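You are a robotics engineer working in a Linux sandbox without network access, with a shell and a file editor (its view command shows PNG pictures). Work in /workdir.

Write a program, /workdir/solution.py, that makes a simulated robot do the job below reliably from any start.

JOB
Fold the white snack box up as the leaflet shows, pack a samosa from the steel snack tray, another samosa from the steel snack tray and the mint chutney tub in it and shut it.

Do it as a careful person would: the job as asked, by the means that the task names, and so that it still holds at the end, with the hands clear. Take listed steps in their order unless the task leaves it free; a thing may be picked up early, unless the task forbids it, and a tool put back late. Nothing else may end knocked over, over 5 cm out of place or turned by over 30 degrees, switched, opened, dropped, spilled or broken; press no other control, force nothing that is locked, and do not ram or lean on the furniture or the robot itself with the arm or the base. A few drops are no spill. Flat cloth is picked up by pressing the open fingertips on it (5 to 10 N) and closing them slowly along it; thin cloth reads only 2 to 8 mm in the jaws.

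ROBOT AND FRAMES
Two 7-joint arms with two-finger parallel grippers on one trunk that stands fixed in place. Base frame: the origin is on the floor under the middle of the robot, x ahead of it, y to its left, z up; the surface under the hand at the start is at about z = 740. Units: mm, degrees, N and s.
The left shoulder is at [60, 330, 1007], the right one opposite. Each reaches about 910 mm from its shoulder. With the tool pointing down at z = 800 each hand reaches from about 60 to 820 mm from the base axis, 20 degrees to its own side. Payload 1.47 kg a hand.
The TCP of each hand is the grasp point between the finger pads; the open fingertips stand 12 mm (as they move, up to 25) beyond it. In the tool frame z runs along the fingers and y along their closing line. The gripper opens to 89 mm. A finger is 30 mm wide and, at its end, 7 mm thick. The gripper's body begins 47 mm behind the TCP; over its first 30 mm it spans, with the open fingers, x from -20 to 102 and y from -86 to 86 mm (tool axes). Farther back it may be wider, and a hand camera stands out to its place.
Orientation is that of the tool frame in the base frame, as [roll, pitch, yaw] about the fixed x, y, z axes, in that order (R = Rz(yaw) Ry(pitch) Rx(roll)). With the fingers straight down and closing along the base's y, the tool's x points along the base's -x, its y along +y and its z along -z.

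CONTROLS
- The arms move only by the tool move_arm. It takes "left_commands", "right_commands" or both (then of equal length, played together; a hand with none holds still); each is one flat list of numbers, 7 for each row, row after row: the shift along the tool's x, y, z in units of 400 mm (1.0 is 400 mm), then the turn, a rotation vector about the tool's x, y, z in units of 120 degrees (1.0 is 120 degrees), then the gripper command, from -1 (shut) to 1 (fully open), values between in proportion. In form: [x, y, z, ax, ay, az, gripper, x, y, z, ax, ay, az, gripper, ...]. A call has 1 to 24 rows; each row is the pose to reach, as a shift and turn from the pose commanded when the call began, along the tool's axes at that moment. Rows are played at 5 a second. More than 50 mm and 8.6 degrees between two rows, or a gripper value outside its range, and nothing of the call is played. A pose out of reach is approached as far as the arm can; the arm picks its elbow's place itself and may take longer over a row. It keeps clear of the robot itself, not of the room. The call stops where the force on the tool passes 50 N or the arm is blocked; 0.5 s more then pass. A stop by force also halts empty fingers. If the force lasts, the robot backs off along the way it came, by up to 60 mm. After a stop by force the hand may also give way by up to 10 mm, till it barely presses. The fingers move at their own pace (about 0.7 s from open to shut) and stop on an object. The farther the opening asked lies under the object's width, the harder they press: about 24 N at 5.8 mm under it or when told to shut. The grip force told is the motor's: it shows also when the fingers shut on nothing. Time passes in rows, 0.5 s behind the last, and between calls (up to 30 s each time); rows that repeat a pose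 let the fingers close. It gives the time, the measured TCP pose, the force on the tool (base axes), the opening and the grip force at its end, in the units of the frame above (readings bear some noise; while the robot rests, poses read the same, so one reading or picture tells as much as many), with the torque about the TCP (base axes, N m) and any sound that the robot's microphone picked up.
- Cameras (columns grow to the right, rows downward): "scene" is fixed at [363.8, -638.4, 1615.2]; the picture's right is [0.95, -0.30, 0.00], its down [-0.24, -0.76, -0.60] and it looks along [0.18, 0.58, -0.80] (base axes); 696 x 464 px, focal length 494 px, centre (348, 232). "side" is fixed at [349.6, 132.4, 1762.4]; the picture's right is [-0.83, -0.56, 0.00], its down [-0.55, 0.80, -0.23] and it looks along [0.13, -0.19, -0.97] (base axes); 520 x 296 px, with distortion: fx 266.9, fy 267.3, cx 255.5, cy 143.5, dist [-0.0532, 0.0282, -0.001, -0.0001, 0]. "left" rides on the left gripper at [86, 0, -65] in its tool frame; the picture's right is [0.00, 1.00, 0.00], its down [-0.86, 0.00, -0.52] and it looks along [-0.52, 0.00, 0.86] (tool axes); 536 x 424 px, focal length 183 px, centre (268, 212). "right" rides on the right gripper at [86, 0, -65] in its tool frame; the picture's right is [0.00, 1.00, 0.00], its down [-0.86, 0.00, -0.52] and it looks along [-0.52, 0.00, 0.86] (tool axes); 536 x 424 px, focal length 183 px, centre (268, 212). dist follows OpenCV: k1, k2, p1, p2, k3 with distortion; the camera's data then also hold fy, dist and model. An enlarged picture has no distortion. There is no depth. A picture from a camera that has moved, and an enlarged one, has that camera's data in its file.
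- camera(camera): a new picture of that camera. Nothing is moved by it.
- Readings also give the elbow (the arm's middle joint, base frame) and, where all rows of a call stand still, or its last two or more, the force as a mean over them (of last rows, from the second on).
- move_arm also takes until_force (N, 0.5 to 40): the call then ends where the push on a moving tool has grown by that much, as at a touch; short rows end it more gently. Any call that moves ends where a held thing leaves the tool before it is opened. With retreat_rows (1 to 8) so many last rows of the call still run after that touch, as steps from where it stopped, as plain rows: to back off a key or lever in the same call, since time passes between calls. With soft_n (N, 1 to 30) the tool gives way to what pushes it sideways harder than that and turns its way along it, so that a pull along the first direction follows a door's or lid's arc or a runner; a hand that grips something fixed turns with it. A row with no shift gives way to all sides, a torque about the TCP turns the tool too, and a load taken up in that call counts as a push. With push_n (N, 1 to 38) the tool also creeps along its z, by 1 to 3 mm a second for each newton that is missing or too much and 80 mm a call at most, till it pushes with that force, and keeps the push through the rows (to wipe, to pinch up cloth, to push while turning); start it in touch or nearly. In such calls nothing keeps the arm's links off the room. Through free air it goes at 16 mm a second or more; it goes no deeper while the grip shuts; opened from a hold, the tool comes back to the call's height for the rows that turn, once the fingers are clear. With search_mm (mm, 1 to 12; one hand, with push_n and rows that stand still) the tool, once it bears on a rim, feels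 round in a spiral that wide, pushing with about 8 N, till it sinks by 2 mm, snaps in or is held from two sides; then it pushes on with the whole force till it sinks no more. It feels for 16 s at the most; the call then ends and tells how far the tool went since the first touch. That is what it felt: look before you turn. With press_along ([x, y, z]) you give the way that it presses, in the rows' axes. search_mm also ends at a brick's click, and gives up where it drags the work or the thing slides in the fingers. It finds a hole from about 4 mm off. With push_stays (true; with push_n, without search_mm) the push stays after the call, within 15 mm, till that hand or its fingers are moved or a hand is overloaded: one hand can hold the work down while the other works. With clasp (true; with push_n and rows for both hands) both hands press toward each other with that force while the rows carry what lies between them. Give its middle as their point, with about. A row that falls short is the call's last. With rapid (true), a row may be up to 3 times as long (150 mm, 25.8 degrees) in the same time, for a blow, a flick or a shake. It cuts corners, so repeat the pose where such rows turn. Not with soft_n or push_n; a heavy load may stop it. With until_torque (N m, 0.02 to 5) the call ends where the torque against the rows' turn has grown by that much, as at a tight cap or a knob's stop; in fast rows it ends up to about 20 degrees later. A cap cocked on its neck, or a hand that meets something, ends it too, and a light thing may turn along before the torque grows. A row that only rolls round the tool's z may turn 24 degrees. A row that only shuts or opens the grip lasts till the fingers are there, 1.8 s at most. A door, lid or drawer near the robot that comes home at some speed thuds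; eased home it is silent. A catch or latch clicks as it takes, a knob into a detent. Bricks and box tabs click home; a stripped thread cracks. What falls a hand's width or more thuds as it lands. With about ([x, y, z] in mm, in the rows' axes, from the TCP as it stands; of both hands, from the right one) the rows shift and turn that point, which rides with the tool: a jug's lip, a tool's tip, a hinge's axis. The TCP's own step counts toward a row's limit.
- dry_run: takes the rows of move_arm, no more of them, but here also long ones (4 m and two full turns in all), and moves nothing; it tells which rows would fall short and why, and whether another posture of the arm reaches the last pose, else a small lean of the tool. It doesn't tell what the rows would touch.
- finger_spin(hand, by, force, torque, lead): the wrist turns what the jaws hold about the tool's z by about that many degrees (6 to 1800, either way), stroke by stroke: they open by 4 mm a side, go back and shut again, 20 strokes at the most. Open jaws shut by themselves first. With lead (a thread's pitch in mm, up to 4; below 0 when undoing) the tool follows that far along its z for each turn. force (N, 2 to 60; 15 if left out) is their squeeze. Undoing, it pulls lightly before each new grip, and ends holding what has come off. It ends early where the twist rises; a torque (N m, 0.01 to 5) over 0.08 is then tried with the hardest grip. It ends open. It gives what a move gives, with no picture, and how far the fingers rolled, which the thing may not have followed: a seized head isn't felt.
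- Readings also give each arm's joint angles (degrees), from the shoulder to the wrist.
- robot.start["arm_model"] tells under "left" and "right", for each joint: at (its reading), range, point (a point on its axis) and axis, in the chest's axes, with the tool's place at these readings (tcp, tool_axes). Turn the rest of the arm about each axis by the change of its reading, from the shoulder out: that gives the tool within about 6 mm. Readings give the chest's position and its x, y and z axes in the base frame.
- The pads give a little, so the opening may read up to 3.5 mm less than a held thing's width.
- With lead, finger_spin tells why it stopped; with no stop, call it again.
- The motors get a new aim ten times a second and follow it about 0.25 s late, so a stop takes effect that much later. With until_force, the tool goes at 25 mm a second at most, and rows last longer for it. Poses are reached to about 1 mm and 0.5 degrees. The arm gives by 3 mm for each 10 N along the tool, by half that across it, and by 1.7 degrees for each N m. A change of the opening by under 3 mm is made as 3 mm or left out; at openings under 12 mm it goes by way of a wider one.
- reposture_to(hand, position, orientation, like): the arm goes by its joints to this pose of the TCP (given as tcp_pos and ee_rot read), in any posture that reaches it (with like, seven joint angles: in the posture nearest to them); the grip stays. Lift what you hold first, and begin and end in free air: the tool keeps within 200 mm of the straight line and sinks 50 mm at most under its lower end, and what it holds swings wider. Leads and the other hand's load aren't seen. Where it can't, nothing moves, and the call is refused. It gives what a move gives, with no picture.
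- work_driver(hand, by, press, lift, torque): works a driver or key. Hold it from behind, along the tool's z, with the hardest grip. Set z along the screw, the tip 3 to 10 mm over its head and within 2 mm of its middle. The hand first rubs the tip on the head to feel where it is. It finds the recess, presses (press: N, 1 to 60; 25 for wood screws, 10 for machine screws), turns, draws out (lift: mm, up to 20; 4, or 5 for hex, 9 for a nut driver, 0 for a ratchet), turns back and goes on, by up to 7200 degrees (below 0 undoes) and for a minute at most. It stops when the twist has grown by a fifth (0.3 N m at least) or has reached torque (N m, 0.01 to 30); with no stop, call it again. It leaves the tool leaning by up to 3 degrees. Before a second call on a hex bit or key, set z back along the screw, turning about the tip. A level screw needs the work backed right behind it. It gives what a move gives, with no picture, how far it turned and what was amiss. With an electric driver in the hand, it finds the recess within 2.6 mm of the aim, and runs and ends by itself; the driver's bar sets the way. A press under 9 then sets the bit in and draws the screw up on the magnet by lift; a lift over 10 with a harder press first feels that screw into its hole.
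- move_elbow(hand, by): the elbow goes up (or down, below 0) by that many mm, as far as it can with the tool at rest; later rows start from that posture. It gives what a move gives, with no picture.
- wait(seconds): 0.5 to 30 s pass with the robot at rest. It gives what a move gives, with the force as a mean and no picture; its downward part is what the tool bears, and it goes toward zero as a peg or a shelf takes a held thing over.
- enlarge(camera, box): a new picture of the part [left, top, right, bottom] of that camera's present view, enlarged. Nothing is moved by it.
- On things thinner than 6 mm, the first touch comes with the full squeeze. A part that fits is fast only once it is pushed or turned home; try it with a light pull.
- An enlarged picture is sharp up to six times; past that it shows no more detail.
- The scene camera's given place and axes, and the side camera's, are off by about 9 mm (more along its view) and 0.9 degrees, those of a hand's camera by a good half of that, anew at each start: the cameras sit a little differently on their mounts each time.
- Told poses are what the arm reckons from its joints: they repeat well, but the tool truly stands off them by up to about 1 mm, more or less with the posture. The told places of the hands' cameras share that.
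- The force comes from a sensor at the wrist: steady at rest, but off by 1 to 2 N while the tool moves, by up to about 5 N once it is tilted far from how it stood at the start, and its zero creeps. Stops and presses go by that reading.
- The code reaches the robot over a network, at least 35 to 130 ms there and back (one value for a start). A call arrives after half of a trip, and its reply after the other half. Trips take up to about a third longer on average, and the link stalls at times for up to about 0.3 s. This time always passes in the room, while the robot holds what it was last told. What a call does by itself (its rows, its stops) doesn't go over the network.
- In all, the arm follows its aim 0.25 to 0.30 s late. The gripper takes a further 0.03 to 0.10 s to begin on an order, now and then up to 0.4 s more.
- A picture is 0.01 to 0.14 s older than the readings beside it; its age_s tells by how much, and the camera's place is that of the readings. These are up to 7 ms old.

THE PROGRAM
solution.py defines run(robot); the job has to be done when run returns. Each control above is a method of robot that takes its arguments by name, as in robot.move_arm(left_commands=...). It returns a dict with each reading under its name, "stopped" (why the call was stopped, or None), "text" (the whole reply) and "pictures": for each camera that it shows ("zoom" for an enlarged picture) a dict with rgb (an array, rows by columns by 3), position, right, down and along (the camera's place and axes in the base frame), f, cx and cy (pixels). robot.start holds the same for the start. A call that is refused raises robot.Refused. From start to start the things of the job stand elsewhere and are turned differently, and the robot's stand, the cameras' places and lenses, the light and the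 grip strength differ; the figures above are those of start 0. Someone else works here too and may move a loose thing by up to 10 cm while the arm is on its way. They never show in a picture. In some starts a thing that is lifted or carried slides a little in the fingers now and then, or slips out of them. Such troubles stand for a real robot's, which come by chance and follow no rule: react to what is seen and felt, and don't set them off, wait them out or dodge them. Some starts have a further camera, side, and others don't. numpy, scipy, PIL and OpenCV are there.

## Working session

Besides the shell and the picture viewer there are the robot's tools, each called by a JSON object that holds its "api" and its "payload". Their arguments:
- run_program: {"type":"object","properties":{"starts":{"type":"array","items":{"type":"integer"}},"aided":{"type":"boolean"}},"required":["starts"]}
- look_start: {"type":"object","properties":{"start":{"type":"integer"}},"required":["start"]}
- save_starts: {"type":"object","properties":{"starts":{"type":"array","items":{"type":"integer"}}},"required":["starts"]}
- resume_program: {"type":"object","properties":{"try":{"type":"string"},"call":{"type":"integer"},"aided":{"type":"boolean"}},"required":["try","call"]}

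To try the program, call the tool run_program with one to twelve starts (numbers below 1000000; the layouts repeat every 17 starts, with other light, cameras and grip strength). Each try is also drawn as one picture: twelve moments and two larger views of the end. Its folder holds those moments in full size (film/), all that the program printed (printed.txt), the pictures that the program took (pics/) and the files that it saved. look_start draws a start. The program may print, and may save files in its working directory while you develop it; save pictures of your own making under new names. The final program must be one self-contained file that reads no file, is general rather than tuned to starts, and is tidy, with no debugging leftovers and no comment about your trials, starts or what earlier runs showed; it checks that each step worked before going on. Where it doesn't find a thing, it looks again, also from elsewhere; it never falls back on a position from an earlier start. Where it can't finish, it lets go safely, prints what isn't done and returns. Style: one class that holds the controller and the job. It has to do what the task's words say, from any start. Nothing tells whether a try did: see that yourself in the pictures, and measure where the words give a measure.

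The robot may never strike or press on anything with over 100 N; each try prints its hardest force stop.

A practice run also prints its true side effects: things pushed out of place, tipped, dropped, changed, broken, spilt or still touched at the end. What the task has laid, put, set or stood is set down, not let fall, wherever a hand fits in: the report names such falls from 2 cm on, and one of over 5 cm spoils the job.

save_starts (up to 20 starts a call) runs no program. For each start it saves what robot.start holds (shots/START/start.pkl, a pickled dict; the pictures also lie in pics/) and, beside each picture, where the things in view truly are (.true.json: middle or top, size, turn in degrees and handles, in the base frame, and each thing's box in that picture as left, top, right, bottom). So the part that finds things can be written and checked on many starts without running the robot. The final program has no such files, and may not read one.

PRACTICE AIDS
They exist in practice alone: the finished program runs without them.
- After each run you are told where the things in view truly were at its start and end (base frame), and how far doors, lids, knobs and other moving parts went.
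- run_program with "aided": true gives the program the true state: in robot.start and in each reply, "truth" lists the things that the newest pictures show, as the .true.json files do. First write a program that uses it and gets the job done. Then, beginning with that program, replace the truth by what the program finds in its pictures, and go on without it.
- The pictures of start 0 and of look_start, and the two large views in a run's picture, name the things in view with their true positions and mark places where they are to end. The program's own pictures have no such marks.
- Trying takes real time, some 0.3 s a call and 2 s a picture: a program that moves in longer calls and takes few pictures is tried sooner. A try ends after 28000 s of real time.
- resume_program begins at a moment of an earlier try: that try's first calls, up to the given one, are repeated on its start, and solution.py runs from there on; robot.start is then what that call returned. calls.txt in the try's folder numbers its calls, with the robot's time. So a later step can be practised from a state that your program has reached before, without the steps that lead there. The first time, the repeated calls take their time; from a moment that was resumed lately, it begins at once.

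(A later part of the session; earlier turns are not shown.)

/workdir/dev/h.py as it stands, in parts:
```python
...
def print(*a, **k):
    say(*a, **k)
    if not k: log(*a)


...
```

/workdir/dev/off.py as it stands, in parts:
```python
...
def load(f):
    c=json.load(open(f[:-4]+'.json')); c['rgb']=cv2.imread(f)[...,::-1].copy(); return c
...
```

{"api": "run_program", "payload": {"starts": [153,154,155,158,159,160,162,164,165,167], "aided": true}}

```text
start 153: the program ran to its end; ended at 909 s after 423 calls; force stops 0; side effects: none; picture: runs/097_start153/film.png
truly, at the start (base frame, mm): white snack box middle [499.0, -129.0, 741.0], turned -158.0 degrees; samosa middle [565.0, 157.0, 756.0], turned 92.0 degrees; white snack box inside top [499.0, -130.0, 742.0], turned -158.0 degrees; samosa middle [617.0, 91.0, 756.0], turned 42.0 degrees; mint chutney tub middle [520.0, 233.0, 757.0], turned 34.0 degrees; white snack box right side middle [384.0, -175.0, 741.0], turned to 0.0 degrees (shut 90.0, open 0.0); steel snack tray middle [571.0, 159.0, 747.0], turned 34.0 degrees; white snack box right back ear middle [424.0, -274.0, 741.0], turned to -0.0 degrees (shut 90.0, open 0.0); white snack box back wall middle [539.0, -229.0, 741.0], turned to -0.0 degrees (shut 90.0, open 0.0); white snack box right front ear middle [345.0, -76.0, 741.0], turned to 0.0 degrees (shut 90.0, open 0.0); white snack box front wall middle [459.0, -29.0, 741.0], turned to 0.0 degrees (shut 90.0, open 0.0); white snack box wall top middle [448.0, -1.0, 741.0], turned to 0.0 degrees (shut 90.0, open 0.0); white snack box inner wall middle [437.0, 27.0, 741.0], turned to 0.0 degrees (shut 90.0, open 0.0); white snack box left side middle [614.0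, -83.0, 741.0], turned to -0.2 degrees (shut 90.0, open 0.0); white snack box right lid wing middle [473.0, -372.0, 741.0], turned to 0.0 degrees (shut 90.0, open 0.0); white snack box lid middle [577.0, -326.0, 741.0], turned to -0.0 degrees (shut 90.0, open 0.0)
truly, at the end (base frame, mm): white snack box middle [464.0, -159.0, 741.0], turned 179.0 degrees; samosa middle [410.0, -183.0, 752.0], turned 118.0 degrees; samosa middle [510.0, -176.0, 752.0], turned -1.0 degrees; mint chutney tub middle [464.0, -137.0, 754.0], turned 48.0 degrees; white snack box wall top middle [465.0, -82.0, 797.0], turned to 87.1 degrees (shut 90.0, open 0.0); white snack box lid flap middle [465.0, -88.0, 772.0], turned to 87.5 degrees (shut 90.0, open 0.0); white snack box front wall middle [465.0, -80.0, 769.0], turned to 89.5 degrees (shut 90.0, open 0.0); white snack box inner wall middle [465.0, -85.0, 770.0], turned to 92.2 degrees (shut 90.0, open 0.0); white snack box left front ear middle [532.0, -83.0, 769.0], turned to 89.6 degrees (shut 90.0, open 0.0); white snack box right front ear middle [399.0, -81.0, 769.0], turned to 89.6 degrees (shut 90.0, open 0.0); white snack box lid middle [464.0, -165.0, 797.0], turned to 92.4 degrees (shut 90.0, open 0.0); white snack box left lid wing middle [555.0, -162.0, 775.0], turned to 95.0 degrees (shut 90.0, open 0.0); white snack box right lid wing middle [374.0, -160.0, 775.0], turned to 95.5 degrees (shut 90.0, open 0.0); white snack box left side middle [560.0, -161.0, 769.0], turned to 89.5 degrees (shut 90.0, open 0.0); white snack box right side middle [368.0, -158.0, 769.0], turned to 90.4 degrees (shut 90.0, open 0.0); white snack box back wall middle [463.0, -240.0, 769.0], turned to 87.9 degrees (shut 90.0, open 0.0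)
truly, parts that move: white snack box right side turns from 90 (shut) to 0 (open) degrees: 0 at the start, 0 to 154.2 on the way, 90.4 at the end; white snack box right back ear turns from 90 (shut) to 0 (open) degrees: -0 at the start, -45.5 to 153 on the way, 89.5 at the end; white snack box back wall turns from 90 (shut) to 0 (open) degrees: -0 at the start, -0 to 90.4 on the way, 87.9 at the end; white snack box right front ear turns from 90 (shut) to 0 (open) degrees: 0 at the start, -45.6 to 154.7 on the way, 89.6 at the end; white snack box front wall turns from 90 (shut) to 0 (open) degrees: 0 at the start, -0.1 to 90.5 on the way, 89.5 at the end; white snack box wall top turns from 90 (shut) to 0 (open) degrees: 0 at the start, 0 to 90.8 on the way, 87.1 at the end; white snack box inner wall turns from 90 (shut) to 0 (open) degrees: 0 at the start, 0 to 135.4 on the way, 92.2 at the end; white snack box left side turns from 90 (shut) to 0 (open) degrees: -0.2 at the start, -0.2 to 156.7 on the way, 89.5 at the end
The box is folded, packed and shut.
END 908.6 || front:90 top:87 inn:92 back:88 lid:92 flap:88 NS:90 NW:96 NBE:90 NFE:90 FS:90 FW:95 FBE:90 FFE:90 @464,-159,179

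start 154: the program ran to its end; ended at 873 s after 401 calls; force stops 0; side effects: none; picture: runs/097_start154/film.png
truly, at the start (base frame, mm): white snack box middle [440.0, -241.0, 741.0], turned 180.0 degrees; samosa middle [380.0, 48.0, 754.0], turned -49.0 degrees; white snack box inside top [440.0, -242.0, 742.0], turned 180.0 degrees; samosa middle [447.0, 98.0, 754.0], turned 1.0 degrees; mint chutney tub middle [524.0, 141.0, 756.0], turned -57.0 degrees; steel snack tray middle [449.0, 92.0, 746.0], turned -57.0 degrees; white snack box left back ear middle [563.0, -347.0, 741.0], turned to 0.0 degrees (shut 90.0, open 0.0); white snack box left side middle [564.0, -241.0, 741.0], turned to 0.0 degrees (shut 90.0, open 0.0); white snack box back wall middle [439.0, -348.0, 741.0], turned to -0.0 degrees (shut 90.0, open 0.0); white snack box left lid wing middle [554.0, -456.0, 741.0], turned to 0.0 degrees (shut 90.0, open 0.0); white snack box lid middle [439.0, -452.0, 741.0], turned to 0.0 degrees (shut 90.0, open 0.0); white snack box inner wall middle [440.0, -72.0, 741.0], turned to -0.0 degrees (shut 90.0, open 0.0); white snack box wall top middle [440.0, -102.0, 741.0], turned to -0.0 degrees (shut 90.0, open 0.0); white snack box left front ear middle [564.0, -134.0, 741.0], turned to -0.0 degrees (shut 90.0, open 0.0); snack box leaflet middle [817.0, -241.0, 873.0], turned -77.0 degrees; white snack box front wall middle [440.0, -133.0, 741.0], turned to -0.0 degrees (shut 90.0, open 0.0)
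truly, at the end (base frame, mm): white snack box middle [504.0, -119.0, 741.0], turned 163.0 degrees; samosa middle [454.0, -118.0, 752.0], turned -17.0 degrees; white snack box inside top [504.0, -120.0, 742.0], turned 163.0 degrees; samosa middle [542.0, -145.0, 752.0], turned -17.0 degrees; white snack box wall top middle [527.0, -44.0, 797.0], turned to 86.8 degrees (shut 90.0, open 0.0); white snack box front wall middle [528.0, -42.0, 769.0], turned to 89.5 degrees (shut 90.0, open 0.0); white snack box inner wall middle [526.0, -47.0, 770.0], turned to 92.4 degrees (shut 90.0, open 0.0); white snack box lid flap middle [525.0, -50.0, 770.0], turned to 86.9 degrees (shut 90.0, open 0.0); white snack box right front ear middle [463.0, -25.0, 769.0], turned to 89.6 degrees (shut 90.0, open 0.0); white snack box left front ear middle [590.0, -64.0, 769.0], turned to 89.6 degrees (shut 90.0, open 0.0); white snack box lid middle [502.0, -124.0, 796.0], turned to 93.1 degrees (shut 90.0, open 0.0); white snack box right lid wing middle [417.0, -94.0, 774.0], turned to 96.0 degrees (shut 90.0, open 0.0); white snack box left lid wing middle [590.0, -147.0, 774.0], turned to 95.7 degrees (shut 90.0, open 0.0); white snack box right side middle [412.0, -90.0, 769.0], turned to 89.9 degrees (shut 90.0, open 0.0); white snack box left side middle [596.0, -147.0, 769.0], turned to 90.2 degrees (shut 90.0, open 0.0); steel snack tray middle [449.0, 94.0, 746.0], turned -57.0 degrees
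truly, parts that move: white snack box left back ear turns from 90 (shut) to 0 (open) degrees: 0 at the start, -48.6 to 156.6 on the way, 89.5 at the end; white snack box left side turns from 90 (shut) to 0 (open) degrees: 0 at the start, 0 to 155.1 on the way, 90.2 at the end; white snack box back wall turns from 90 (shut) to 0 (open) degrees: -0 at the start, -0.1 to 90.4 on the way, 87.9 at the end; white snack box left lid wing turns from 90 (shut) to 0 (open) degrees: 0 at the start, 0 to 163.3 on the way, 95.7 at the end; white snack box lid turns from 90 (shut) to 0 (open) degrees: 0 at the start, -1.5 to 93.1 on the way, 93.1 at the end; white snack box inner wall turns from 90 (shut) to 0 (open) degrees: -0 at the start, -0 to 135.3 on the way, 92.4 at the end; white snack box wall top turns from 90 (shut) to 0 (open) degrees: -0 at the start, -0 to 91.3 on the way, 86.8 at the end; white snack box left front ear turns from 90 (shut) to 0 (open) degrees: -0 at the start, -48.7 to 154 on the way, 89.6 at the end
The box is folded, packed and shut.
END 873.2 || front:90 top:87 inn:92 back:88 lid:93 flap:87 NS:90 NW:96 NBE:90 NFE:90 FS:90 FW:96 FBE:90 FFE:90 @504,-119,163

start 155: the program ran to its end; ended at 814 s after 387 calls; force stops 0; side effects: none; picture: runs/097_start155/film.png
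truly, at the start (base frame, mm): white snack box middle [384.0, -26.0, 741.0], turned -178.0 degrees; samosa middle [483.0, 213.0, 756.0], turned 91.0 degrees; white snack box inside top [384.0, -27.0, 742.0], turned -178.0 degrees; samosa middle [400.0, 219.0, 756.0], turned 141.0 degrees; mint chutney tub middle [313.0, 236.0, 757.0], turned 83.0 degrees; white snack box left side middle [508.0, -22.0, 741.0], turned to 0.0 degrees (shut 90.0, open 0.0); white snack box left back ear middle [511.0, -128.0, 741.0], turned to 0.0 degrees (shut 90.0, open 0.0); white snack box left front ear middle [504.0, 85.0, 741.0], turned to -0.0 degrees (shut 90.0, open 0.0); white snack box back wall middle [387.0, -134.0, 741.0], turned to 0.1 degrees (shut 90.0, open 0.0); white snack box front wall middle [380.0, 82.0, 741.0], turned to 0.0 degrees (shut 90.0, open 0.0); white snack box wall top middle [379.0, 112.0, 741.0], turned to -0.1 degrees (shut 90.0, open 0.0); snack box leaflet middle [773.0, -120.0, 873.0], turned -91.0 degrees; white snack box inner wall middle [378.0, 142.0, 741.0], turned to -0.1 degrees (shut 90.0, open 0.0); white snack box left lid wing middle [506.0, -237.0, 741.0], turned to 0.0 degrees (shut 90.0, open 0.0); steel snack tray middle [402.0, 225.0, 747.0], turned 83.0 degrees; white snack box lid middle [391.0, -238.0, 741.0], turned to -0.1 degrees (shut 90.0, open 0.0)
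truly, at the end (base frame, mm): white snack box middle [448.0, -108.0, 741.0], turned -179.0 degrees; samosa middle [406.0, -134.0, 752.0], turned -120.0 degrees; white snack box inside top [448.0, -109.0, 742.0], turned -179.0 degrees; samosa middle [494.0, -122.0, 752.0], turned 0.0 degrees; mint chutney tub middle [447.0, -86.0, 754.0], turned 99.0 degrees; white snack box wall top middle [447.0, -30.0, 797.0], turned to 91.1 degrees (shut 90.0, open 0.0); white snack box lid flap middle [447.0, -36.0, 773.0], turned to 87.8 degrees (shut 90.0, open 0.0); white snack box front wall middle [447.0, -28.0, 769.0], turned to 89.5 degrees (shut 90.0, open 0.0); white snack box inner wall middle [447.0, -33.0, 769.0], turned to 88.1 degrees (shut 90.0, open 0.0); white snack box right front ear middle [380.0, -31.0, 769.0], turned to 89.6 degrees (shut 90.0, open 0.0); white snack box left front ear middle [513.0, -29.0, 768.0], turned to 89.6 degrees (shut 90.0, open 0.0); white snack box lid middle [448.0, -113.0, 797.0], turned to 92.1 degrees (shut 90.0, open 0.0); white snack box right lid wing middle [357.0, -111.0, 775.0], turned to 95.1 degrees (shut 90.0, open 0.0); white snack box left lid wing middle [538.0, -108.0, 775.0], turned to 95.6 degrees (shut 90.0, open 0.0); white snack box right side middle [352.0, -109.0, 769.0], turned to 89.6 degrees (shut 90.0, open 0.0); white snack box left side middle [544.0, -106.0, 769.0], turned to 90.8 degrees (shut 90.0, open 0.0)
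truly, parts that move: white snack box left side turns from 90 (shut) to 0 (open) degrees: 0 at the start, 0 to 156.8 on the way, 90.8 at the end; white snack box left back ear turns from 90 (shut) to 0 (open) degrees: 0 at the start, -55.7 to 153.1 on the way, 89.6 at the end; white snack box left front ear turns from 90 (shut) to 0 (open) degrees: -0 at the start, -55.8 to 153.8 on the way, 89.6 at the end; white snack box back wall turns from 90 (shut) to 0 (open) degrees: 0.1 at the start, 0 to 90.4 on the way, 87.9 at the end; white snack box front wall turns from 90 (shut) to 0 (open) degrees: 0 at the start, -0.1 to 90.5 on the way, 89.5 at the end; white snack box wall top turns from 90 (shut) to 0 (open) degrees: -0.1 at the start, -0.1 to 94.6 on the way, 91.1 at the end; white snack box inner wall turns from 90 (shut) to 0 (open) degrees: -0.1 at the start, -0.1 to 138.7 on the way, 88.1 at the end; white snack box left lid wing turns from 90 (shut) to 0 (open) degrees: 0 at the start, 0 to 163.7 on the way, 95.6 at the end
The box is folded, packed and shut.
END 813.7 || front:90 top:91 inn:88 back:88 lid:92 flap:88 NS:90 NW:95 NBE:90 NFE:90 FS:91 FW:96 FBE:90 FFE:90 @448,-108,181

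start 158: the program ran to its end; ended at 907 s after 424 calls; force stops 0; side effects: none; picture: runs/097_start158/film.png
truly, at the start (base frame, mm): white snack box middle [509.0, -240.0, 741.0], turned -20.0 degrees; samosa middle [543.0, 192.0, 754.0], turned -46.0 degrees; white snack box inside top [509.0, -238.0, 742.0], turned -20.0 degrees; samosa middle [461.0, 208.0, 754.0], turned -96.0 degrees; mint chutney tub middle [627.0, 165.0, 756.0], turned -104.0 degrees; steel snack tray middle [540.0, 187.0, 746.0], turned -104.0 degrees; white snack box left side middle [392.0, -197.0, 741.0], turned to 0.0 degrees (shut 90.0, open 0.0); white snack box left back ear middle [429.0, -97.0, 741.0], turned to 0.0 degrees (shut 90.0, open 0.0); white snack box back wall middle [545.0, -138.0, 741.0], turned to -0.0 degrees (shut 90.0, open 0.0); white snack box left front ear middle [356.0, -297.0, 741.0], turned to -0.0 degrees (shut 90.0, open 0.0); white snack box left lid wing middle [475.0, 2.0, 741.0], turned to 0.0 degrees (shut 90.0, open 0.0); white snack box front wall middle [472.0, -341.0, 741.0], turned to -0.0 degrees (shut 90.0, open 0.0); white snack box lid middle [581.0, -41.0, 741.0], turned to 0.0 degrees (shut 90.0, open 0.0); white snack box wall top middle [461.0, -369.0, 741.0], turned to 0.0 degrees (shut 90.0, open 0.0); white snack box lid flap middle [615.0, 53.0, 741.0], turned to -0.0 degrees (shut 90.0, open 0.0); white snack box right side middle [625.0, -282.0, 741.0], turned to -0.0 degrees (shut 90.0, open 0.0)
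truly, at the end (base frame, mm): white snack box middle [511.0, -95.0, 741.0], turned -168.0 degrees; samosa middle [466.0, -117.0, 752.0], turned 12.0 degrees; white snack box inside top [511.0, -96.0, 742.0], turned -168.0 degrees; samosa middle [565.0, -108.0, 752.0], turned -109.0 degrees; mint chutney tub middle [506.0, -71.0, 754.0], turned -78.0 degrees; white snack box wall top middle [495.0, -19.0, 797.0], turned to 86.6 degrees (shut 90.0, open 0.0); white snack box lid flap middle [496.0, -25.0, 773.0], turned to 87.6 degrees (shut 90.0, open 0.0); white snack box front wall middle [494.0, -17.0, 769.0], turned to 89.5 degrees (shut 90.0, open 0.0); white snack box inner wall middle [495.0, -22.0, 770.0], turned to 92.6 degrees (shut 90.0, open 0.0); white snack box left front ear middle [560.0, -6.0, 769.0], turned to 89.6 degrees (shut 90.0, open 0.0); white snack box lid middle [512.0, -100.0, 797.0], turned to 92.3 degrees (shut 90.0, open 0.0); white snack box left lid wing middle [600.0, -78.0, 775.0], turned to 95.5 degrees (shut 90.0, open 0.0); white snack box right lid wing middle [423.0, -115.0, 775.0], turned to 95.6 degrees (shut 90.0, open 0.0); white snack box left side middle [605.0, -75.0, 769.0], turned to 90.3 degrees (shut 90.0, open 0.0); white snack box right side middle [417.0, -115.0, 769.0], turned to 89.9 degrees (shut 90.0, open 0.0); steel snack tray middle [540.0, 187.0, 746.0], turned -104.0 degrees
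truly, parts that move: white snack box left side turns from 90 (shut) to 0 (open) degrees: 0 at the start, -0.1 to 153.3 on the way, 90.3 at the end; white snack box left back ear turns from 90 (shut) to 0 (open) degrees: 0 at the start, -40.9 to 154.7 on the way, 89.5 at the end; white snack box back wall turns from 90 (shut) to 0 (open) degrees: -0 at the start, -0 to 90.4 on the way, 87.9 at the end; white snack box left front ear turns from 90 (shut) to 0 (open) degrees: -0 at the start, -41 to 153.6 on the way, 89.6 at the end; white snack box left lid wing turns from 90 (shut) to 0 (open) degrees: 0 at the start, 0 to 163.4 on the way, 95.5 at the end; white snack box front wall turns from 90 (shut) to 0 (open) degrees: -0 at the start, -0.1 to 90.6 on the way, 89.5 at the end; white snack box lid turns from 90 (shut) to 0 (open) degrees: 0 at the start, -1.7 to 92.3 on the way, 92.3 at the end; white snack box wall top turns from 90 (shut) to 0 (open) degrees: 0 at the start, 0 to 91.3 on the way, 86.6 at the end
The box is folded, packed and shut.
END 907.1 || front:90 top:87 inn:93 back:88 lid:92 flap:88 NS:90 NW:96 NBE:90 NFE:90 FS:90 FW:96 FBE:90 FFE:90 @511,-95,552

start 159: the program ran to its end; ended at 833 s after 385 calls; force stops 0; side effects: none; picture: runs/097_start159/film.png
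truly, at the start (base frame, mm): white snack box middle [595.0, -82.0, 741.0], turned -174.0 degrees; samosa middle [689.0, 252.0, 754.0], turned -130.0 degrees; white snack box inside top [595.0, -83.0, 742.0], turned -174.0 degrees; samosa middle [748.0, 193.0, 754.0], turned -80.0 degrees; mint chutney tub middle [803.0, 123.0, 756.0], turned -138.0 degrees; white snack box right side middle [472.0, -94.0, 741.0], turned to -0.0 degrees (shut 90.0, open 0.0); white snack box right front ear middle [462.0, 12.0, 741.0], turned to -0.0 degrees (shut 90.0, open 0.0); white snack box right back ear middle [482.0, -200.0, 741.0], turned to 0.0 degrees (shut 90.0, open 0.0); white snack box front wall middle [585.0, 25.0, 741.0], turned to -0.0 degrees (shut 90.0, open 0.0); white snack box back wall middle [606.0, -189.0, 741.0], turned to -0.0 degrees (shut 90.0, open 0.0); white snack box wall top middle [582.0, 55.0, 741.0], turned to -0.0 degrees (shut 90.0, open 0.0); white snack box inner wall middle [579.0, 85.0, 741.0], turned to -0.0 degrees (shut 90.0, open 0.0); white snack box right lid wing middle [502.0, -308.0, 741.0], turned to 0.0 degrees (shut 90.0, open 0.0); white snack box lid middle [616.0, -293.0, 741.0], turned to 0.0 degrees (shut 90.0, open 0.0); white snack box left side middle [719.0, -70.0, 741.0], turned to 0.0 degrees (shut 90.0, open 0.0); white snack box left front ear middle [708.0, 36.0, 741.0], turned to -0.0 degrees (shut 90.0, open 0.0)
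truly, at the end (base frame, mm): white snack box middle [512.0, -91.0, 741.0], turned -172.0 degrees; samosa middle [466.0, -112.0, 752.0], turned 8.0 degrees; white snack box inside top [512.0, -92.0, 742.0], turned -172.0 degrees; samosa middle [566.0, -110.0, 752.0], turned -112.0 degrees; mint chutney tub middle [508.0, -67.0, 754.0], turned -116.0 degrees; white snack box wall top middle [501.0, -14.0, 797.0], turned to 88.3 degrees (shut 90.0, open 0.0); white snack box lid flap middle [502.0, -20.0, 773.0], turned to 87.6 degrees (shut 90.0, open 0.0); white snack box front wall middle [500.0, -12.0, 769.0], turned to 89.5 degrees (shut 90.0, open 0.0); white snack box inner wall middle [501.0, -17.0, 770.0], turned to 90.9 degrees (shut 90.0, open 0.0); white snack box left front ear middle [566.0, -5.0, 768.0], turned to 89.6 degrees (shut 90.0, open 0.0); white snack box right front ear middle [435.0, -23.0, 769.0], turned to 89.6 degrees (shut 90.0, open 0.0); white snack box lid middle [512.0, -96.0, 797.0], turned to 92.3 degrees (shut 90.0, open 0.0); white snack box left lid wing middle [601.0, -80.0, 775.0], turned to 95.3 degrees (shut 90.0, open 0.0); white snack box right lid wing middle [423.0, -105.0, 775.0], turned to 96.0 degrees (shut 90.0, open 0.0); white snack box left side middle [606.0, -77.0, 769.0], turned to 91.2 degrees (shut 90.0, open 0.0); white snack box right side middle [416.0, -104.0, 769.0], turned to 89.5 degrees (shut 90.0, open 0.0)
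truly, parts that move: white snack box right side turns from 90 (shut) to 0 (open) degrees: -0 at the start, -0 to 155.2 on the way, 89.5 at the end; white snack box right front ear turns from 90 (shut) to 0 (open) degrees: -0 at the start, -50 to 154.2 on the way, 89.6 at the end; white snack box right back ear turns from 90 (shut) to 0 (open) degrees: 0 at the start, -49.9 to 153.3 on the way, 89.5 at the end; white snack box front wall turns from 90 (shut) to 0 (open) degrees: -0 at the start, -0.1 to 90.6 on the way, 89.5 at the end; white snack box back wall turns from 90 (shut) to 0 (open) degrees: -0 at the start, -0.1 to 90.4 on the way, 87.9 at the end; white snack box wall top turns from 90 (shut) to 0 (open) degrees: -0 at the start, -0 to 91.9 on the way, 88.3 at the end; white snack box inner wall turns from 90 (shut) to 0 (open) degrees: -0 at the start, -0 to 138.1 on the way, 90.9 at the end; white snack box right lid wing turns from 90 (shut) to 0 (open) degrees: 0 at the start, 0 to 163.8 on the way, 96 at the end
The box is folded, packed and shut.
END 832.6 || front:90 top:88 inn:91 back:88 lid:92 flap:88 NS:90 NW:96 NBE:90 NFE:90 FS:91 FW:95 FBE:90 FFE:90 @512,-91,188

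start 160: the program ran to its end; ended at 834 s after 387 calls; force stops 0; side effects: none; picture: runs/097_start160/film.png
truly, at the start (base frame, mm): white snack box middle [461.0, -237.0, 741.0], turned 173.0 degrees; samosa middle [590.0, 116.0, 754.0], turned -46.0 degrees; white snack box inside top [461.0, -238.0, 742.0], turned 173.0 degrees; samosa middle [507.0, 131.0, 754.0], turned -96.0 degrees; mint chutney tub middle [674.0, 90.0, 756.0], turned -104.0 degrees; snack box leaflet middle [728.0, -227.0, 873.0], turned -103.0 degrees; white snack box left side middle [584.0, -253.0, 741.0], turned to 0.0 degrees (shut 90.0, open 0.0); white snack box left back ear middle [570.0, -358.0, 741.0], turned to 0.0 degrees (shut 90.0, open 0.0); white snack box left front ear middle [598.0, -147.0, 741.0], turned to -0.0 degrees (shut 90.0, open 0.0); white snack box back wall middle [447.0, -343.0, 741.0], turned to -0.0 degrees (shut 90.0, open 0.0); white snack box left lid wing middle [546.0, -465.0, 741.0], turned to 0.0 degrees (shut 90.0, open 0.0); white snack box front wall middle [475.0, -130.0, 741.0], turned to -0.0 degrees (shut 90.0, open 0.0); white snack box wall top middle [479.0, -100.0, 741.0], turned to -0.0 degrees (shut 90.0, open 0.0); white snack box lid middle [433.0, -447.0, 741.0], turned to 0.0 degrees (shut 90.0, open 0.0); white snack box inner wall middle [483.0, -70.0, 741.0], turned to -0.0 degrees (shut 90.0, open 0.0); steel snack tray middle [587.0, 111.0, 746.0], turned -104.0 degrees
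truly, at the end (base frame, mm): white snack box middle [399.0, -176.0, 741.0], turned -177.0 degrees; samosa middle [355.0, -193.0, 752.0], turned 3.0 degrees; white snack box inside top [399.0, -177.0, 742.0], turned -177.0 degrees; samosa middle [445.0, -187.0, 752.0], turned 2.0 degrees; mint chutney tub middle [396.0, -151.0, 754.0], turned -85.0 degrees; white snack box wall top middle [395.0, -98.0, 797.0], turned to 87.7 degrees (shut 90.0, open 0.0); white snack box lid flap middle [395.0, -104.0, 774.0], turned to 88.0 degrees (shut 90.0, open 0.0); white snack box front wall middle [395.0, -96.0, 769.0], turned to 89.5 degrees (shut 90.0, open 0.0); white snack box inner wall middle [395.0, -101.0, 770.0], turned to 91.6 degrees (shut 90.0, open 0.0); white snack box left front ear middle [461.0, -95.0, 769.0], turned to 89.6 degrees (shut 90.0, open 0.0); white snack box right front ear middle [328.0, -102.0, 769.0], turned to 89.6 degrees (shut 90.0, open 0.0); white snack box lid middle [399.0, -181.0, 797.0], turned to 91.9 degrees (shut 90.0, open 0.0); white snack box left lid wing middle [489.0, -173.0, 775.0], turned to 95.1 degrees (shut 90.0, open 0.0); white snack box right lid wing middle [308.0, -182.0, 775.0], turned to 95.5 degrees (shut 90.0, open 0.0); white snack box left side middle [494.0, -171.0, 769.0], turned to 90.3 degrees (shut 90.0, open 0.0); white snack box right side middle [303.0, -180.0, 769.0], turned to 90.0 degrees (shut 90.0, open 0.0)
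truly, parts that move: white snack box left side turns from 90 (shut) to 0 (open) degrees: 0 at the start, 0 to 155.6 on the way, 90.3 at the end; white snack box left back ear turns from 90 (shut) to 0 (open) degrees: 0 at the start, -50.9 to 153.2 on the way, 89.5 at the end; white snack box left front ear turns from 90 (shut) to 0 (open) degrees: -0 at the start, -51 to 153.4 on the way, 89.6 at the end; white snack box back wall turns from 90 (shut) to 0 (open) degrees: -0 at the start, -0 to 90.4 on the way, 87.9 at the end; white snack box left lid wing turns from 90 (shut) to 0 (open) degrees: 0 at the start, 0 to 163.2 on the way, 95.1 at the end; white snack box front wall turns from 90 (shut) to 0 (open) degrees: -0 at the start, -0.2 to 90.6 on the way, 89.5 at the end; white snack box wall top turns from 90 (shut) to 0 (open) degrees: -0 at the start, -0 to 91.4 on the way, 87.7 at the end; white snack box lid turns from 90 (shut) to 0 (open) degrees: 0 at the start, -1.7 to 92 on the way, 91.9 at the end
The box is folded, packed and shut.
END 834.3 || front:90 top:88 inn:92 back:88 lid:92 flap:88 NS:90 NW:96 NBE:90 NFE:90 FS:90 FW:95 FBE:90 FFE:90 @399,-176,183

start 162: the program ran to its end; ended at 948 s after 462 calls; force stops 0; side effects: none; picture: runs/097_start162/film.png
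truly, at the start (base frame, mm): white snack box middle [550.0, -69.0, 741.0], turned 152.0 degrees; samosa middle [470.0, 167.0, 756.0], turned -78.0 degrees; white snack box inside top [549.0, -70.0, 742.0], turned 152.0 degrees; samosa middle [553.0, 178.0, 756.0], turned -28.0 degrees; mint chutney tub middle [642.0, 178.0, 757.0], turned -86.0 degrees; white snack box right back ear middle [391.0, -105.0, 741.0], turned to 0.0 degrees (shut 90.0, open 0.0); white snack box right lid wing middle [347.0, -205.0, 741.0], turned to 0.0 degrees (shut 90.0, open 0.0); white snack box right side middle [440.0, -11.0, 741.0], turned to 0.1 degrees (shut 90.0, open 0.0); white snack box back wall middle [499.0, -164.0, 741.0], turned to -0.0 degrees (shut 90.0, open 0.0); white snack box lid middle [450.0, -256.0, 741.0], turned to 0.0 degrees (shut 90.0, open 0.0); steel snack tray middle [552.0, 172.0, 747.0], turned -86.0 degrees; white snack box right front ear middle [491.0, 83.0, 741.0], turned to 0.0 degrees (shut 90.0, open 0.0); white snack box lid flap middle [403.0, -344.0, 741.0], turned to -0.0 degrees (shut 90.0, open 0.0); white snack box front wall middle [601.0, 26.0, 741.0], turned to -0.1 degrees (shut 90.0, open 0.0); white snack box left back ear middle [609.0, -221.0, 741.0], turned to -0.0 degrees (shut 90.0, open 0.0); white snack box left lid wing middle [549.0, -313.0, 741.0], turned to -0.0 degrees (shut 90.0, open 0.0)
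truly, at the end (base frame, mm): white snack box middle [483.0, -109.0, 741.0], turned -169.0 degrees; samosa middle [440.0, -130.0, 752.0], turned 11.0 degrees; white snack box inside top [483.0, -111.0, 742.0], turned -169.0 degrees; samosa middle [530.0, -113.0, 752.0], turned 11.0 degrees; mint chutney tub middle [476.0, -85.0, 754.0], turned -16.0 degrees; white snack box wall top middle [467.0, -33.0, 797.0], turned to 86.4 degrees (shut 90.0, open 0.0); white snack box lid flap middle [469.0, -39.0, 773.0], turned to 87.7 degrees (shut 90.0, open 0.0); white snack box front wall middle [467.0, -31.0, 769.0], turned to 89.5 degrees (shut 90.0, open 0.0); white snack box inner wall middle [468.0, -36.0, 770.0], turned to 92.9 degrees (shut 90.0, open 0.0); white snack box left front ear middle [533.0, -20.0, 769.0], turned to 89.6 degrees (shut 90.0, open 0.0); white snack box right front ear middle [402.0, -47.0, 769.0], turned to 89.6 degrees (shut 90.0, open 0.0); white snack box lid middle [484.0, -115.0, 797.0], turned to 92.2 degrees (shut 90.0, open 0.0); white snack box left lid wing middle [572.0, -93.0, 775.0], turned to 95.0 degrees (shut 90.0, open 0.0); white snack box right lid wing middle [395.0, -129.0, 775.0], turned to 97.0 degrees (shut 90.0, open 0.0); white snack box left side middle [577.0, -90.0, 769.0], turned to 89.7 degrees (shut 90.0, open 0.0); white snack box right side middle [389.0, -128.0, 769.0], turned to 90.3 degrees (shut 90.0, open 0.0)
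truly, parts that move: white snack box right back ear turns from 90 (shut) to 0 (open) degrees: 0 at the start, -51.7 to 156.5 on the way, 89.5 at the end; white snack box right lid wing turns from 90 (shut) to 0 (open) degrees: 0 at the start, 0 to 165.6 on the way, 97 at the end; white snack box right side turns from 90 (shut) to 0 (open) degrees: 0.1 at the start, -0 to 155.7 on the way, 90.3 at the end; white snack box back wall turns from 90 (shut) to 0 (open) degrees: -0 at the start, -0 to 90.4 on the way, 87.9 at the end; white snack box lid turns from 90 (shut) to 0 (open) degrees: 0 at the start, -1.7 to 92.2 on the way, 92.2 at the end; white snack box right front ear turns from 90 (shut) to 0 (open) degrees: 0 at the start, -51.8 to 152.8 on the way, 89.6 at the end; white snack box lid flap turns from 90 (shut) to 0 (open) degrees: -0 at the start, -0 to 146.9 on the way, 87.7 at the end; white snack box front wall turns from 90 (shut) to 0 (open) degrees: -0.1 at the start, -0.1 to 90.6 on the way, 89.5 at the end
The box is folded, packed and shut.
END 948.0 || front:90 top:86 inn:93 back:88 lid:92 flap:88 NS:90 NW:97 NBE:90 NFE:90 FS:90 FW:95 FBE:90 FFE:90 @483,-109,191

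start 164: the program ran to its end; ended at 872 s after 413 calls; force stops 0; side effects: none; picture: runs/097_start164/film.png
truly, at the start (base frame, mm): white snack box middle [422.0, -239.0, 741.0], turned -151.0 degrees; samosa middle [312.0, 59.0, 754.0], turned -81.0 degrees; white snack box inside top [423.0, -240.0, 742.0], turned -151.0 degrees; samosa middle [396.0, 64.0, 754.0], turned -31.0 degrees; mint chutney tub middle [484.0, 59.0, 756.0], turned -89.0 degrees; steel snack tray middle [394.0, 59.0, 746.0], turned -89.0 degrees; white snack box right side middle [313.0, -298.0, 741.0], turned to -0.0 degrees (shut 90.0, open 0.0); white snack box back wall middle [474.0, -333.0, 741.0], turned to -0.0 degrees (shut 90.0, open 0.0); white snack box front wall middle [370.0, -144.0, 741.0], turned to -0.0 degrees (shut 90.0, open 0.0); white snack box right back ear middle [365.0, -392.0, 741.0], turned to 0.0 degrees (shut 90.0, open 0.0); white snack box right front ear middle [262.0, -205.0, 741.0], turned to -0.0 degrees (shut 90.0, open 0.0); white snack box inner wall middle [341.0, -91.0, 741.0], turned to -0.0 degrees (shut 90.0, open 0.0); white snack box wall top middle [356.0, -118.0, 741.0], turned to -0.0 degrees (shut 90.0, open 0.0); white snack box left front ear middle [479.0, -86.0, 741.0], turned to -0.0 degrees (shut 90.0, open 0.0); white snack box left side middle [531.0, -179.0, 741.0], turned to 0.0 degrees (shut 90.0, open 0.0); white snack box left back ear middle [582.0, -273.0, 741.0], turned to 0.0 degrees (shut 90.0, open 0.0)
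truly, at the end (base frame, mm): white snack box middle [430.0, -168.0, 741.0], turned 179.0 degrees; samosa middle [380.0, -181.0, 752.0], turned -2.0 degrees; white snack box inside top [430.0, -169.0, 742.0], turned 179.0 degrees; samosa middle [479.0, -194.0, 752.0], turned -121.0 degrees; mint chutney tub middle [431.0, -144.0, 754.0], turned -61.0 degrees; white snack box wall top middle [432.0, -90.0, 797.0], turned to 87.1 degrees (shut 90.0, open 0.0); white snack box lid flap middle [432.0, -96.0, 773.0], turned to 87.7 degrees (shut 90.0, open 0.0); white snack box front wall middle [432.0, -88.0, 769.0], turned to 89.5 degrees (shut 90.0, open 0.0); white snack box inner wall middle [432.0, -93.0, 770.0], turned to 92.2 degrees (shut 90.0, open 0.0); white snack box right front ear middle [365.0, -89.0, 769.0], turned to 89.6 degrees (shut 90.0, open 0.0); white snack box left front ear middle [499.0, -92.0, 769.0], turned to 89.6 degrees (shut 90.0, open 0.0); white snack box lid middle [430.0, -173.0, 797.0], turned to 92.2 degrees (shut 90.0, open 0.0); steel snack tray middle [394.0, 58.0, 746.0], turned -89.0 degrees; white snack box right lid wing middle [340.0, -167.0, 775.0], turned to 95.1 degrees (shut 90.0, open 0.0); white snack box left lid wing middle [521.0, -172.0, 775.0], turned to 95.0 degrees (shut 90.0, open 0.0); white snack box right side middle [334.0, -165.0, 769.0], turned to 89.5 degrees (shut 90.0, open 0.0)
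truly, parts that move: white snack box right side turns from 90 (shut) to 0 (open) degrees: -0 at the start, -0 to 154.5 on the way, 89.5 at the end; white snack box back wall turns from 90 (shut) to 0 (open) degrees: -0 at the start, -0.1 to 90.4 on the way, 87.9 at the end; white snack box front wall turns from 90 (shut) to 0 (open) degrees: -0 at the start, -0.1 to 90.6 on the way, 89.5 at the end; white snack box right back ear turns from 90 (shut) to 0 (open) degrees: 0 at the start, -46.8 to 153.4 on the way, 89.5 at the end; white snack box right front ear turns from 90 (shut) to 0 (open) degrees: -0 at the start, -46.9 to 153.4 on the way, 89.6 at the end; white snack box inner wall turns from 90 (shut) to 0 (open) degrees: -0 at the start, -0 to 138.5 on the way, 92.2 at the end; white snack box wall top turns from 90 (shut) to 0 (open) degrees: -0 at the start, -0 to 92 on the way, 87.1 at the end; white snack box left front ear turns from 90 (shut) to 0 (open) degrees: -0 at the start, -47.6 to 152.6 on the way, 89.6 at the end
The box is folded, packed and shut.
END 872.5 || front:90 top:87 inn:92 back:88 lid:92 flap:88 NS:90 NW:95 NBE:90 NFE:90 FS:90 FW:95 FBE:88 FFE:90 @430,-168,179

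start 165: the program ran to its end; ended at 794 s after 370 calls; force stops 0; side effects: none; picture: runs/097_start165/film.png
truly, at the start (base frame, mm): white snack box middle [492.0, -145.0, 741.0], turned 151.0 degrees; samosa middle [585.0, 330.0, 754.0], turned -171.0 degrees; white snack box inside top [492.0, -146.0, 742.0], turned 151.0 degrees; samosa middle [592.0, 247.0, 754.0], turned -121.0 degrees; mint chutney tub middle [588.0, 158.0, 756.0], turned -179.0 degrees; steel snack tray middle [586.0, 248.0, 746.0], turned -179.0 degrees; white snack box right side middle [384.0, -85.0, 741.0], turned to 0.0 degrees (shut 90.0, open 0.0); white snack box front wall middle [545.0, -51.0, 741.0], turned to -0.0 degrees (shut 90.0, open 0.0); white snack box right front ear middle [436.0, 8.0, 741.0], turned to -0.0 degrees (shut 90.0, open 0.0); white snack box back wall middle [440.0, -239.0, 741.0], turned to -0.0 degrees (shut 90.0, open 0.0); white snack box right back ear middle [333.0, -179.0, 741.0], turned to 0.0 degrees (shut 90.0, open 0.0); white snack box wall top middle [559.0, -24.0, 741.0], turned to -0.0 degrees (shut 90.0, open 0.0); white snack box inner wall middle [574.0, 2.0, 741.0], turned to -0.0 degrees (shut 90.0, open 0.0); white snack box left side middle [601.0, -205.0, 741.0], turned to -0.0 degrees (shut 90.0, open 0.0); white snack box left front ear middle [652.0, -112.0, 741.0], turned to -0.0 degrees (shut 90.0, open 0.0); white snack box left back ear middle [549.0, -298.0, 741.0], turned to 0.0 degrees (shut 90.0, open 0.0)
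truly, at the end (base frame, mm): white snack box middle [472.0, -124.0, 741.0], turned 176.0 degrees; samosa middle [428.0, -147.0, 752.0], turned -124.0 degrees; white snack box inside top [472.0, -125.0, 742.0], turned 176.0 degrees; samosa middle [521.0, -153.0, 752.0], turned -124.0 degrees; mint chutney tub middle [471.0, -101.0, 754.0], turned -122.0 degrees; white snack box wall top middle [477.0, -47.0, 797.0], turned to 88.0 degrees (shut 90.0, open 0.0); white snack box lid flap middle [477.0, -53.0, 772.0], turned to 87.4 degrees (shut 90.0, open 0.0); white snack box front wall middle [477.0, -44.0, 769.0], turned to 89.5 degrees (shut 90.0, open 0.0); white snack box inner wall middle [477.0, -49.0, 770.0], turned to 91.3 degrees (shut 90.0, open 0.0); white snack box right front ear middle [410.0, -42.0, 769.0], turned to 89.6 degrees (shut 90.0, open 0.0); white snack box left front ear middle [543.0, -51.0, 769.0], turned to 89.6 degrees (shut 90.0, open 0.0); white snack box lid middle [471.0, -130.0, 796.0], turned to 92.5 degrees (shut 90.0, open 0.0); white snack box right lid wing middle [382.0, -120.0, 775.0], turned to 96.0 degrees (shut 90.0, open 0.0); white snack box right side middle [376.0, -118.0, 769.0], turned to 89.5 degrees (shut 90.0, open 0.0); white snack box left side middle [567.0, -130.0, 769.0], turned to 90.3 degrees (shut 90.0, open 0.0); white snack box back wall middle [466.0, -204.0, 769.0], turned to 87.9 degrees (shut 90.0, open 0.0)
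truly, parts that move: white snack box right side turns from 90 (shut) to 0 (open) degrees: 0 at the start, 0 to 154.7 on the way, 89.5 at the end; white snack box front wall turns from 90 (shut) to 0 (open) degrees: -0 at the start, -0.1 to 90.6 on the way, 89.5 at the end; white snack box right front ear turns from 90 (shut) to 0 (open) degrees: -0 at the start, -47.8 to 155.1 on the way, 89.6 at the end; white snack box back wall turns from 90 (shut) to 0 (open) degrees: -0 at the start, -0 to 90.4 on the way, 87.9 at the end; white snack box right back ear turns from 90 (shut) to 0 (open) degrees: 0 at the start, -47.8 to 154.3 on the way, 89.5 at the end; white snack box wall top turns from 90 (shut) to 0 (open) degrees: -0 at the start, -0 to 90.6 on the way, 88 at the end; white snack box inner wall turns from 90 (shut) to 0 (open) degrees: -0 at the start, -0 to 133.3 on the way, 91.3 at the end; white snack box left side turns from 90 (shut) to 0 (open) degrees: -0 at the start, -0 to 155.8 on the way, 90.3 at the end
The box is folded, packed and shut.
END 794.3 || front:90 top:88 inn:91 back:88 lid:92 flap:87 NS:90 NW:96 NBE:90 NFE:90 FS:90 FW:96 FBE:90 FFE:90 @472,-124,176

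start 167: the program ran to its end; ended at 837 s after 407 calls; force stops 0; side effects: none; picture: runs/097_start167/film.png
truly, at the start (base frame, mm): white snack box middle [480.0, -107.0, 741.0], turned 143.0 degrees; samosa middle [617.0, 245.0, 754.0], turned -50.0 degrees; white snack box inside top [479.0, -108.0, 742.0], turned 143.0 degrees; samosa middle [536.0, 266.0, 754.0], turned -100.0 degrees; mint chutney tub middle [699.0, 212.0, 756.0], turned -108.0 degrees; white snack box right side middle [381.0, -32.0, 741.0], turned to 0.0 degrees (shut 90.0, open 0.0); white snack box right back ear middle [317.0, -117.0, 741.0], turned to 0.0 degrees (shut 90.0, open 0.0); white snack box back wall middle [415.0, -193.0, 741.0], turned to -0.0 degrees (shut 90.0, open 0.0); white snack box right front ear middle [446.0, 53.0, 741.0], turned to -0.0 degrees (shut 90.0, open 0.0); white snack box right lid wing middle [258.0, -209.0, 741.0], turned to 0.0 degrees (shut 90.0, open 0.0); white snack box front wall middle [545.0, -21.0, 741.0], turned to -0.0 degrees (shut 90.0, open 0.0); white snack box lid middle [352.0, -275.0, 741.0], turned to -0.0 degrees (shut 90.0, open 0.0); steel snack tray middle [613.0, 240.0, 746.0], turned -108.0 degrees; white snack box wall top middle [564.0, 3.0, 741.0], turned to -0.0 degrees (shut 90.0, open 0.0); white snack box left side middle [579.0, -182.0, 741.0], turned to -0.0 degrees (shut 90.0, open 0.0); white snack box left back ear middle [514.0, -267.0, 741.0], turned to 0.0 degrees (shut 90.0, open 0.0)
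truly, at the end (base frame, mm): white snack box middle [463.0, -104.0, 741.0], turned 178.0 degrees; samosa middle [417.0, -116.0, 752.0], turned -2.0 degrees; white snack box inside top [463.0, -105.0, 742.0], turned 178.0 degrees; samosa middle [514.0, -131.0, 752.0], turned -123.0 degrees; mint chutney tub middle [464.0, -81.0, 754.0], turned -102.0 degrees; white snack box wall top middle [466.0, -26.0, 797.0], turned to 88.3 degrees (shut 90.0, open 0.0); white snack box front wall middle [466.0, -24.0, 769.0], turned to 89.5 degrees (shut 90.0, open 0.0); white snack box lid flap middle [466.0, -32.0, 772.0], turned to 87.4 degrees (shut 90.0, open 0.0); white snack box inner wall middle [466.0, -29.0, 770.0], turned to 90.9 degrees (shut 90.0, open 0.0); white snack box left front ear middle [533.0, -29.0, 769.0], turned to 89.6 degrees (shut 90.0, open 0.0); white snack box right front ear middle [400.0, -24.0, 769.0], turned to 89.6 degrees (shut 90.0, open 0.0); white snack box lid middle [463.0, -109.0, 796.0], turned to 92.5 degrees (shut 90.0, open 0.0); white snack box left lid wing middle [553.0, -109.0, 775.0], turned to 96.4 degrees (shut 90.0, open 0.0); white snack box right lid wing middle [373.0, -102.0, 775.0], turned to 95.6 degrees (shut 90.0, open 0.0); white snack box left side middle [559.0, -108.0, 769.0], turned to 89.6 degrees (shut 90.0, open 0.0); white snack box right side middle [367.0, -100.0, 769.0], turned to 90.2 degrees (shut 90.0, open 0.0)
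truly, parts that move: white snack box right side turns from 90 (shut) to 0 (open) degrees: 0 at the start, 0 to 154 on the way, 90.2 at the end; white snack box right back ear turns from 90 (shut) to 0 (open) degrees: 0 at the start, -44.5 to 154.2 on the way, 89.5 at the end; white snack box back wall turns from 90 (shut) to 0 (open) degrees: -0 at the start, -0.1 to 90.4 on the way, 87.9 at the end; white snack box right front ear turns from 90 (shut) to 0 (open) degrees: -0 at the start, -44.6 to 153.8 on the way, 89.6 at the end; white snack box right lid wing turns from 90 (shut) to 0 (open) degrees: 0 at the start, 0 to 163.3 on the way, 95.6 at the end; white snack box front wall turns from 90 (shut) to 0 (open) degrees: -0 at the start, -0.1 to 90.6 on the way, 89.5 at the end; white snack box lid turns from 90 (shut) to 0 (open) degrees: -0 at the start, -1.6 to 92.5 on the way, 92.5 at the end; white snack box wall top turns from 90 (shut) to 0 (open) degrees: -0 at the start, -0 to 91.8 on the way, 88.3 at the end
The box is folded, packed and shut.
END 836.9 || front:90 top:88 inn:91 back:88 lid:92 flap:87 NS:90 NW:96 NBE:90 NFE:90 FS:90 FW:96 FBE:90 FFE:90 @463,-104,178
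```

```bash
cd /workdir; python3 dev/summ.py '097_*' | cut -c1-150; for d in runs/097_*/; do a=$(grep -c ' pack>look_down>photograph' $d/trace.txt); b=$(grep -c 'pack>reach_for>photograph' $d/trace.txt); c=$(grep -E '(carry|pick).*STOP' $d/trace.txt | grep -c 'left the tool'); echo -n "$(basename $d):$a/$b/$c  "; done; echo; python3 - <<'EOF'
import glob,pickle
for d in sorted(glob.glob('/workdir/runs/097_*')):
    tr=[]
    for f in sorted(glob.glob(d+'/v*.pkl')):
        for t in pickle.load(open(f,'rb'))['things']:
            if t['name'] in('steel snack tray',):
                k=(round(t['centre'][0]),round(t['centre'][1]),round(t['yaw']))
                if not tr or max(abs(a-b) for a,b in zip(k,tr[-1][1]))>1: tr.append((f[-8:-4],k))
    print(d[-8:],tr)
EOF
```

```text
start153 drags 9 pull 0 pry 6 bends 1 ears 4 lock 5 picks 3 looks 6 Fswing 3 FAILED 0 maxerr [2.1 6.  0.7] heard ['click, click '] NS:89(-0) FS:92(-0)
start154 drags 6 pull 0 pry 7 bends 0 ears 4 lock 3 picks 3 looks 3 Fswing 3 FAILED 0 maxerr [6.2 1.3 0.7] heard ['click, click '] NS:89(+0) FS:92(-1)
start155 drags 3 pull 0 pry 8 bends 1 ears 4 lock 7 picks 3 looks 3 Fswing 3 FAILED 0 maxerr [1.7 4.7 1.1] heard ['click, click '] NS:89(-1) FS:93(-1)
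start158 drags 11 pull 0 pry 7 bends 0 ears 4 lock 3 picks 3 looks 4 Fswing 2 FAILED 0 maxerr [2.4 3.7 0.5] heard ['click, click '] NS:90(-0) FS:91(+1
start159 drags 2 pull 0 pry 8 bends 0 ears 4 lock 3 picks 3 looks 7 Fswing 3 FAILED 0 maxerr [6.4 4.5 0.6] heard ['click, click '] NS:92(-1) FS:91(+1)
start160 drags 2 pull 0 pry 9 bends 1 ears 4 lock 3 picks 3 looks 4 Fswing 3 FAILED 0 maxerr [2.4 3.7 0.7] heard ['click, click '] NS:89(-0) FS:92(+0)
start162 drags 6 pull 0 pry 7 bends 0 ears 4 lock 3 picks 3 looks 5 Fswing 2 FAILED 0 maxerr [2.7 3.8 0.7] heard ['click, click '] NS:90(+0) FS:90(-2)
start164 drags 8 pull 0 pry 7 bends 0 ears 4 lock 3 picks 3 looks 4 Fswing 2 FAILED 0 maxerr [1.9 2.3 0.6] heard ['click, click '] NS:90(-0) FS:92(-0)
start165 drags 2 pull 0 pry 7 bends 1 ears 4 lock 3 picks 3 looks 4 Fswing 4 FAILED 0 maxerr [2.5 1.3 0.6] heard ['click, click '] NS:90(-1) FS:92(+1)
start167 drags 2 pull 0 pry 6 bends 1 ears 4 lock 3 picks 3 looks 4 Fswing 2 FAILED 0 maxerr [2.3 8.3 0.6] heard ['click, click '] NS:89(+0) FS:92(+1)
097_start153:5/6/0  097_start154:4/3/2  097_start155:4/3/1  097_start158:4/4/3  097_start159:5/7/1  097_start160:5/4/0  097_start162:6/5/3  097_start164:4/4/0  097_start165:4/4/1  097_start167:5/4/0  
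start153 [('0007', (571, 159, 34)), ('0336', (573, 159, 34))]
start154 [('0007', (449, 92, -57)), ('0310', (449, 94, -57))]
start155 [('0007', (402, 225, 83))]
start158 [('0007', (540, 187, -104))]
start159 [('0281', (743, 190, -138))]
start160 [('0291', (587, 111, -104))]
start162 [('0007', (552, 172, -86)), ('0031', (555, 171, -86))]
start164 [('0007', (394, 59, -89))]
start165 [('0007', (586, 248, -179))]
start167 [('0007', (613, 240, -108))]
```

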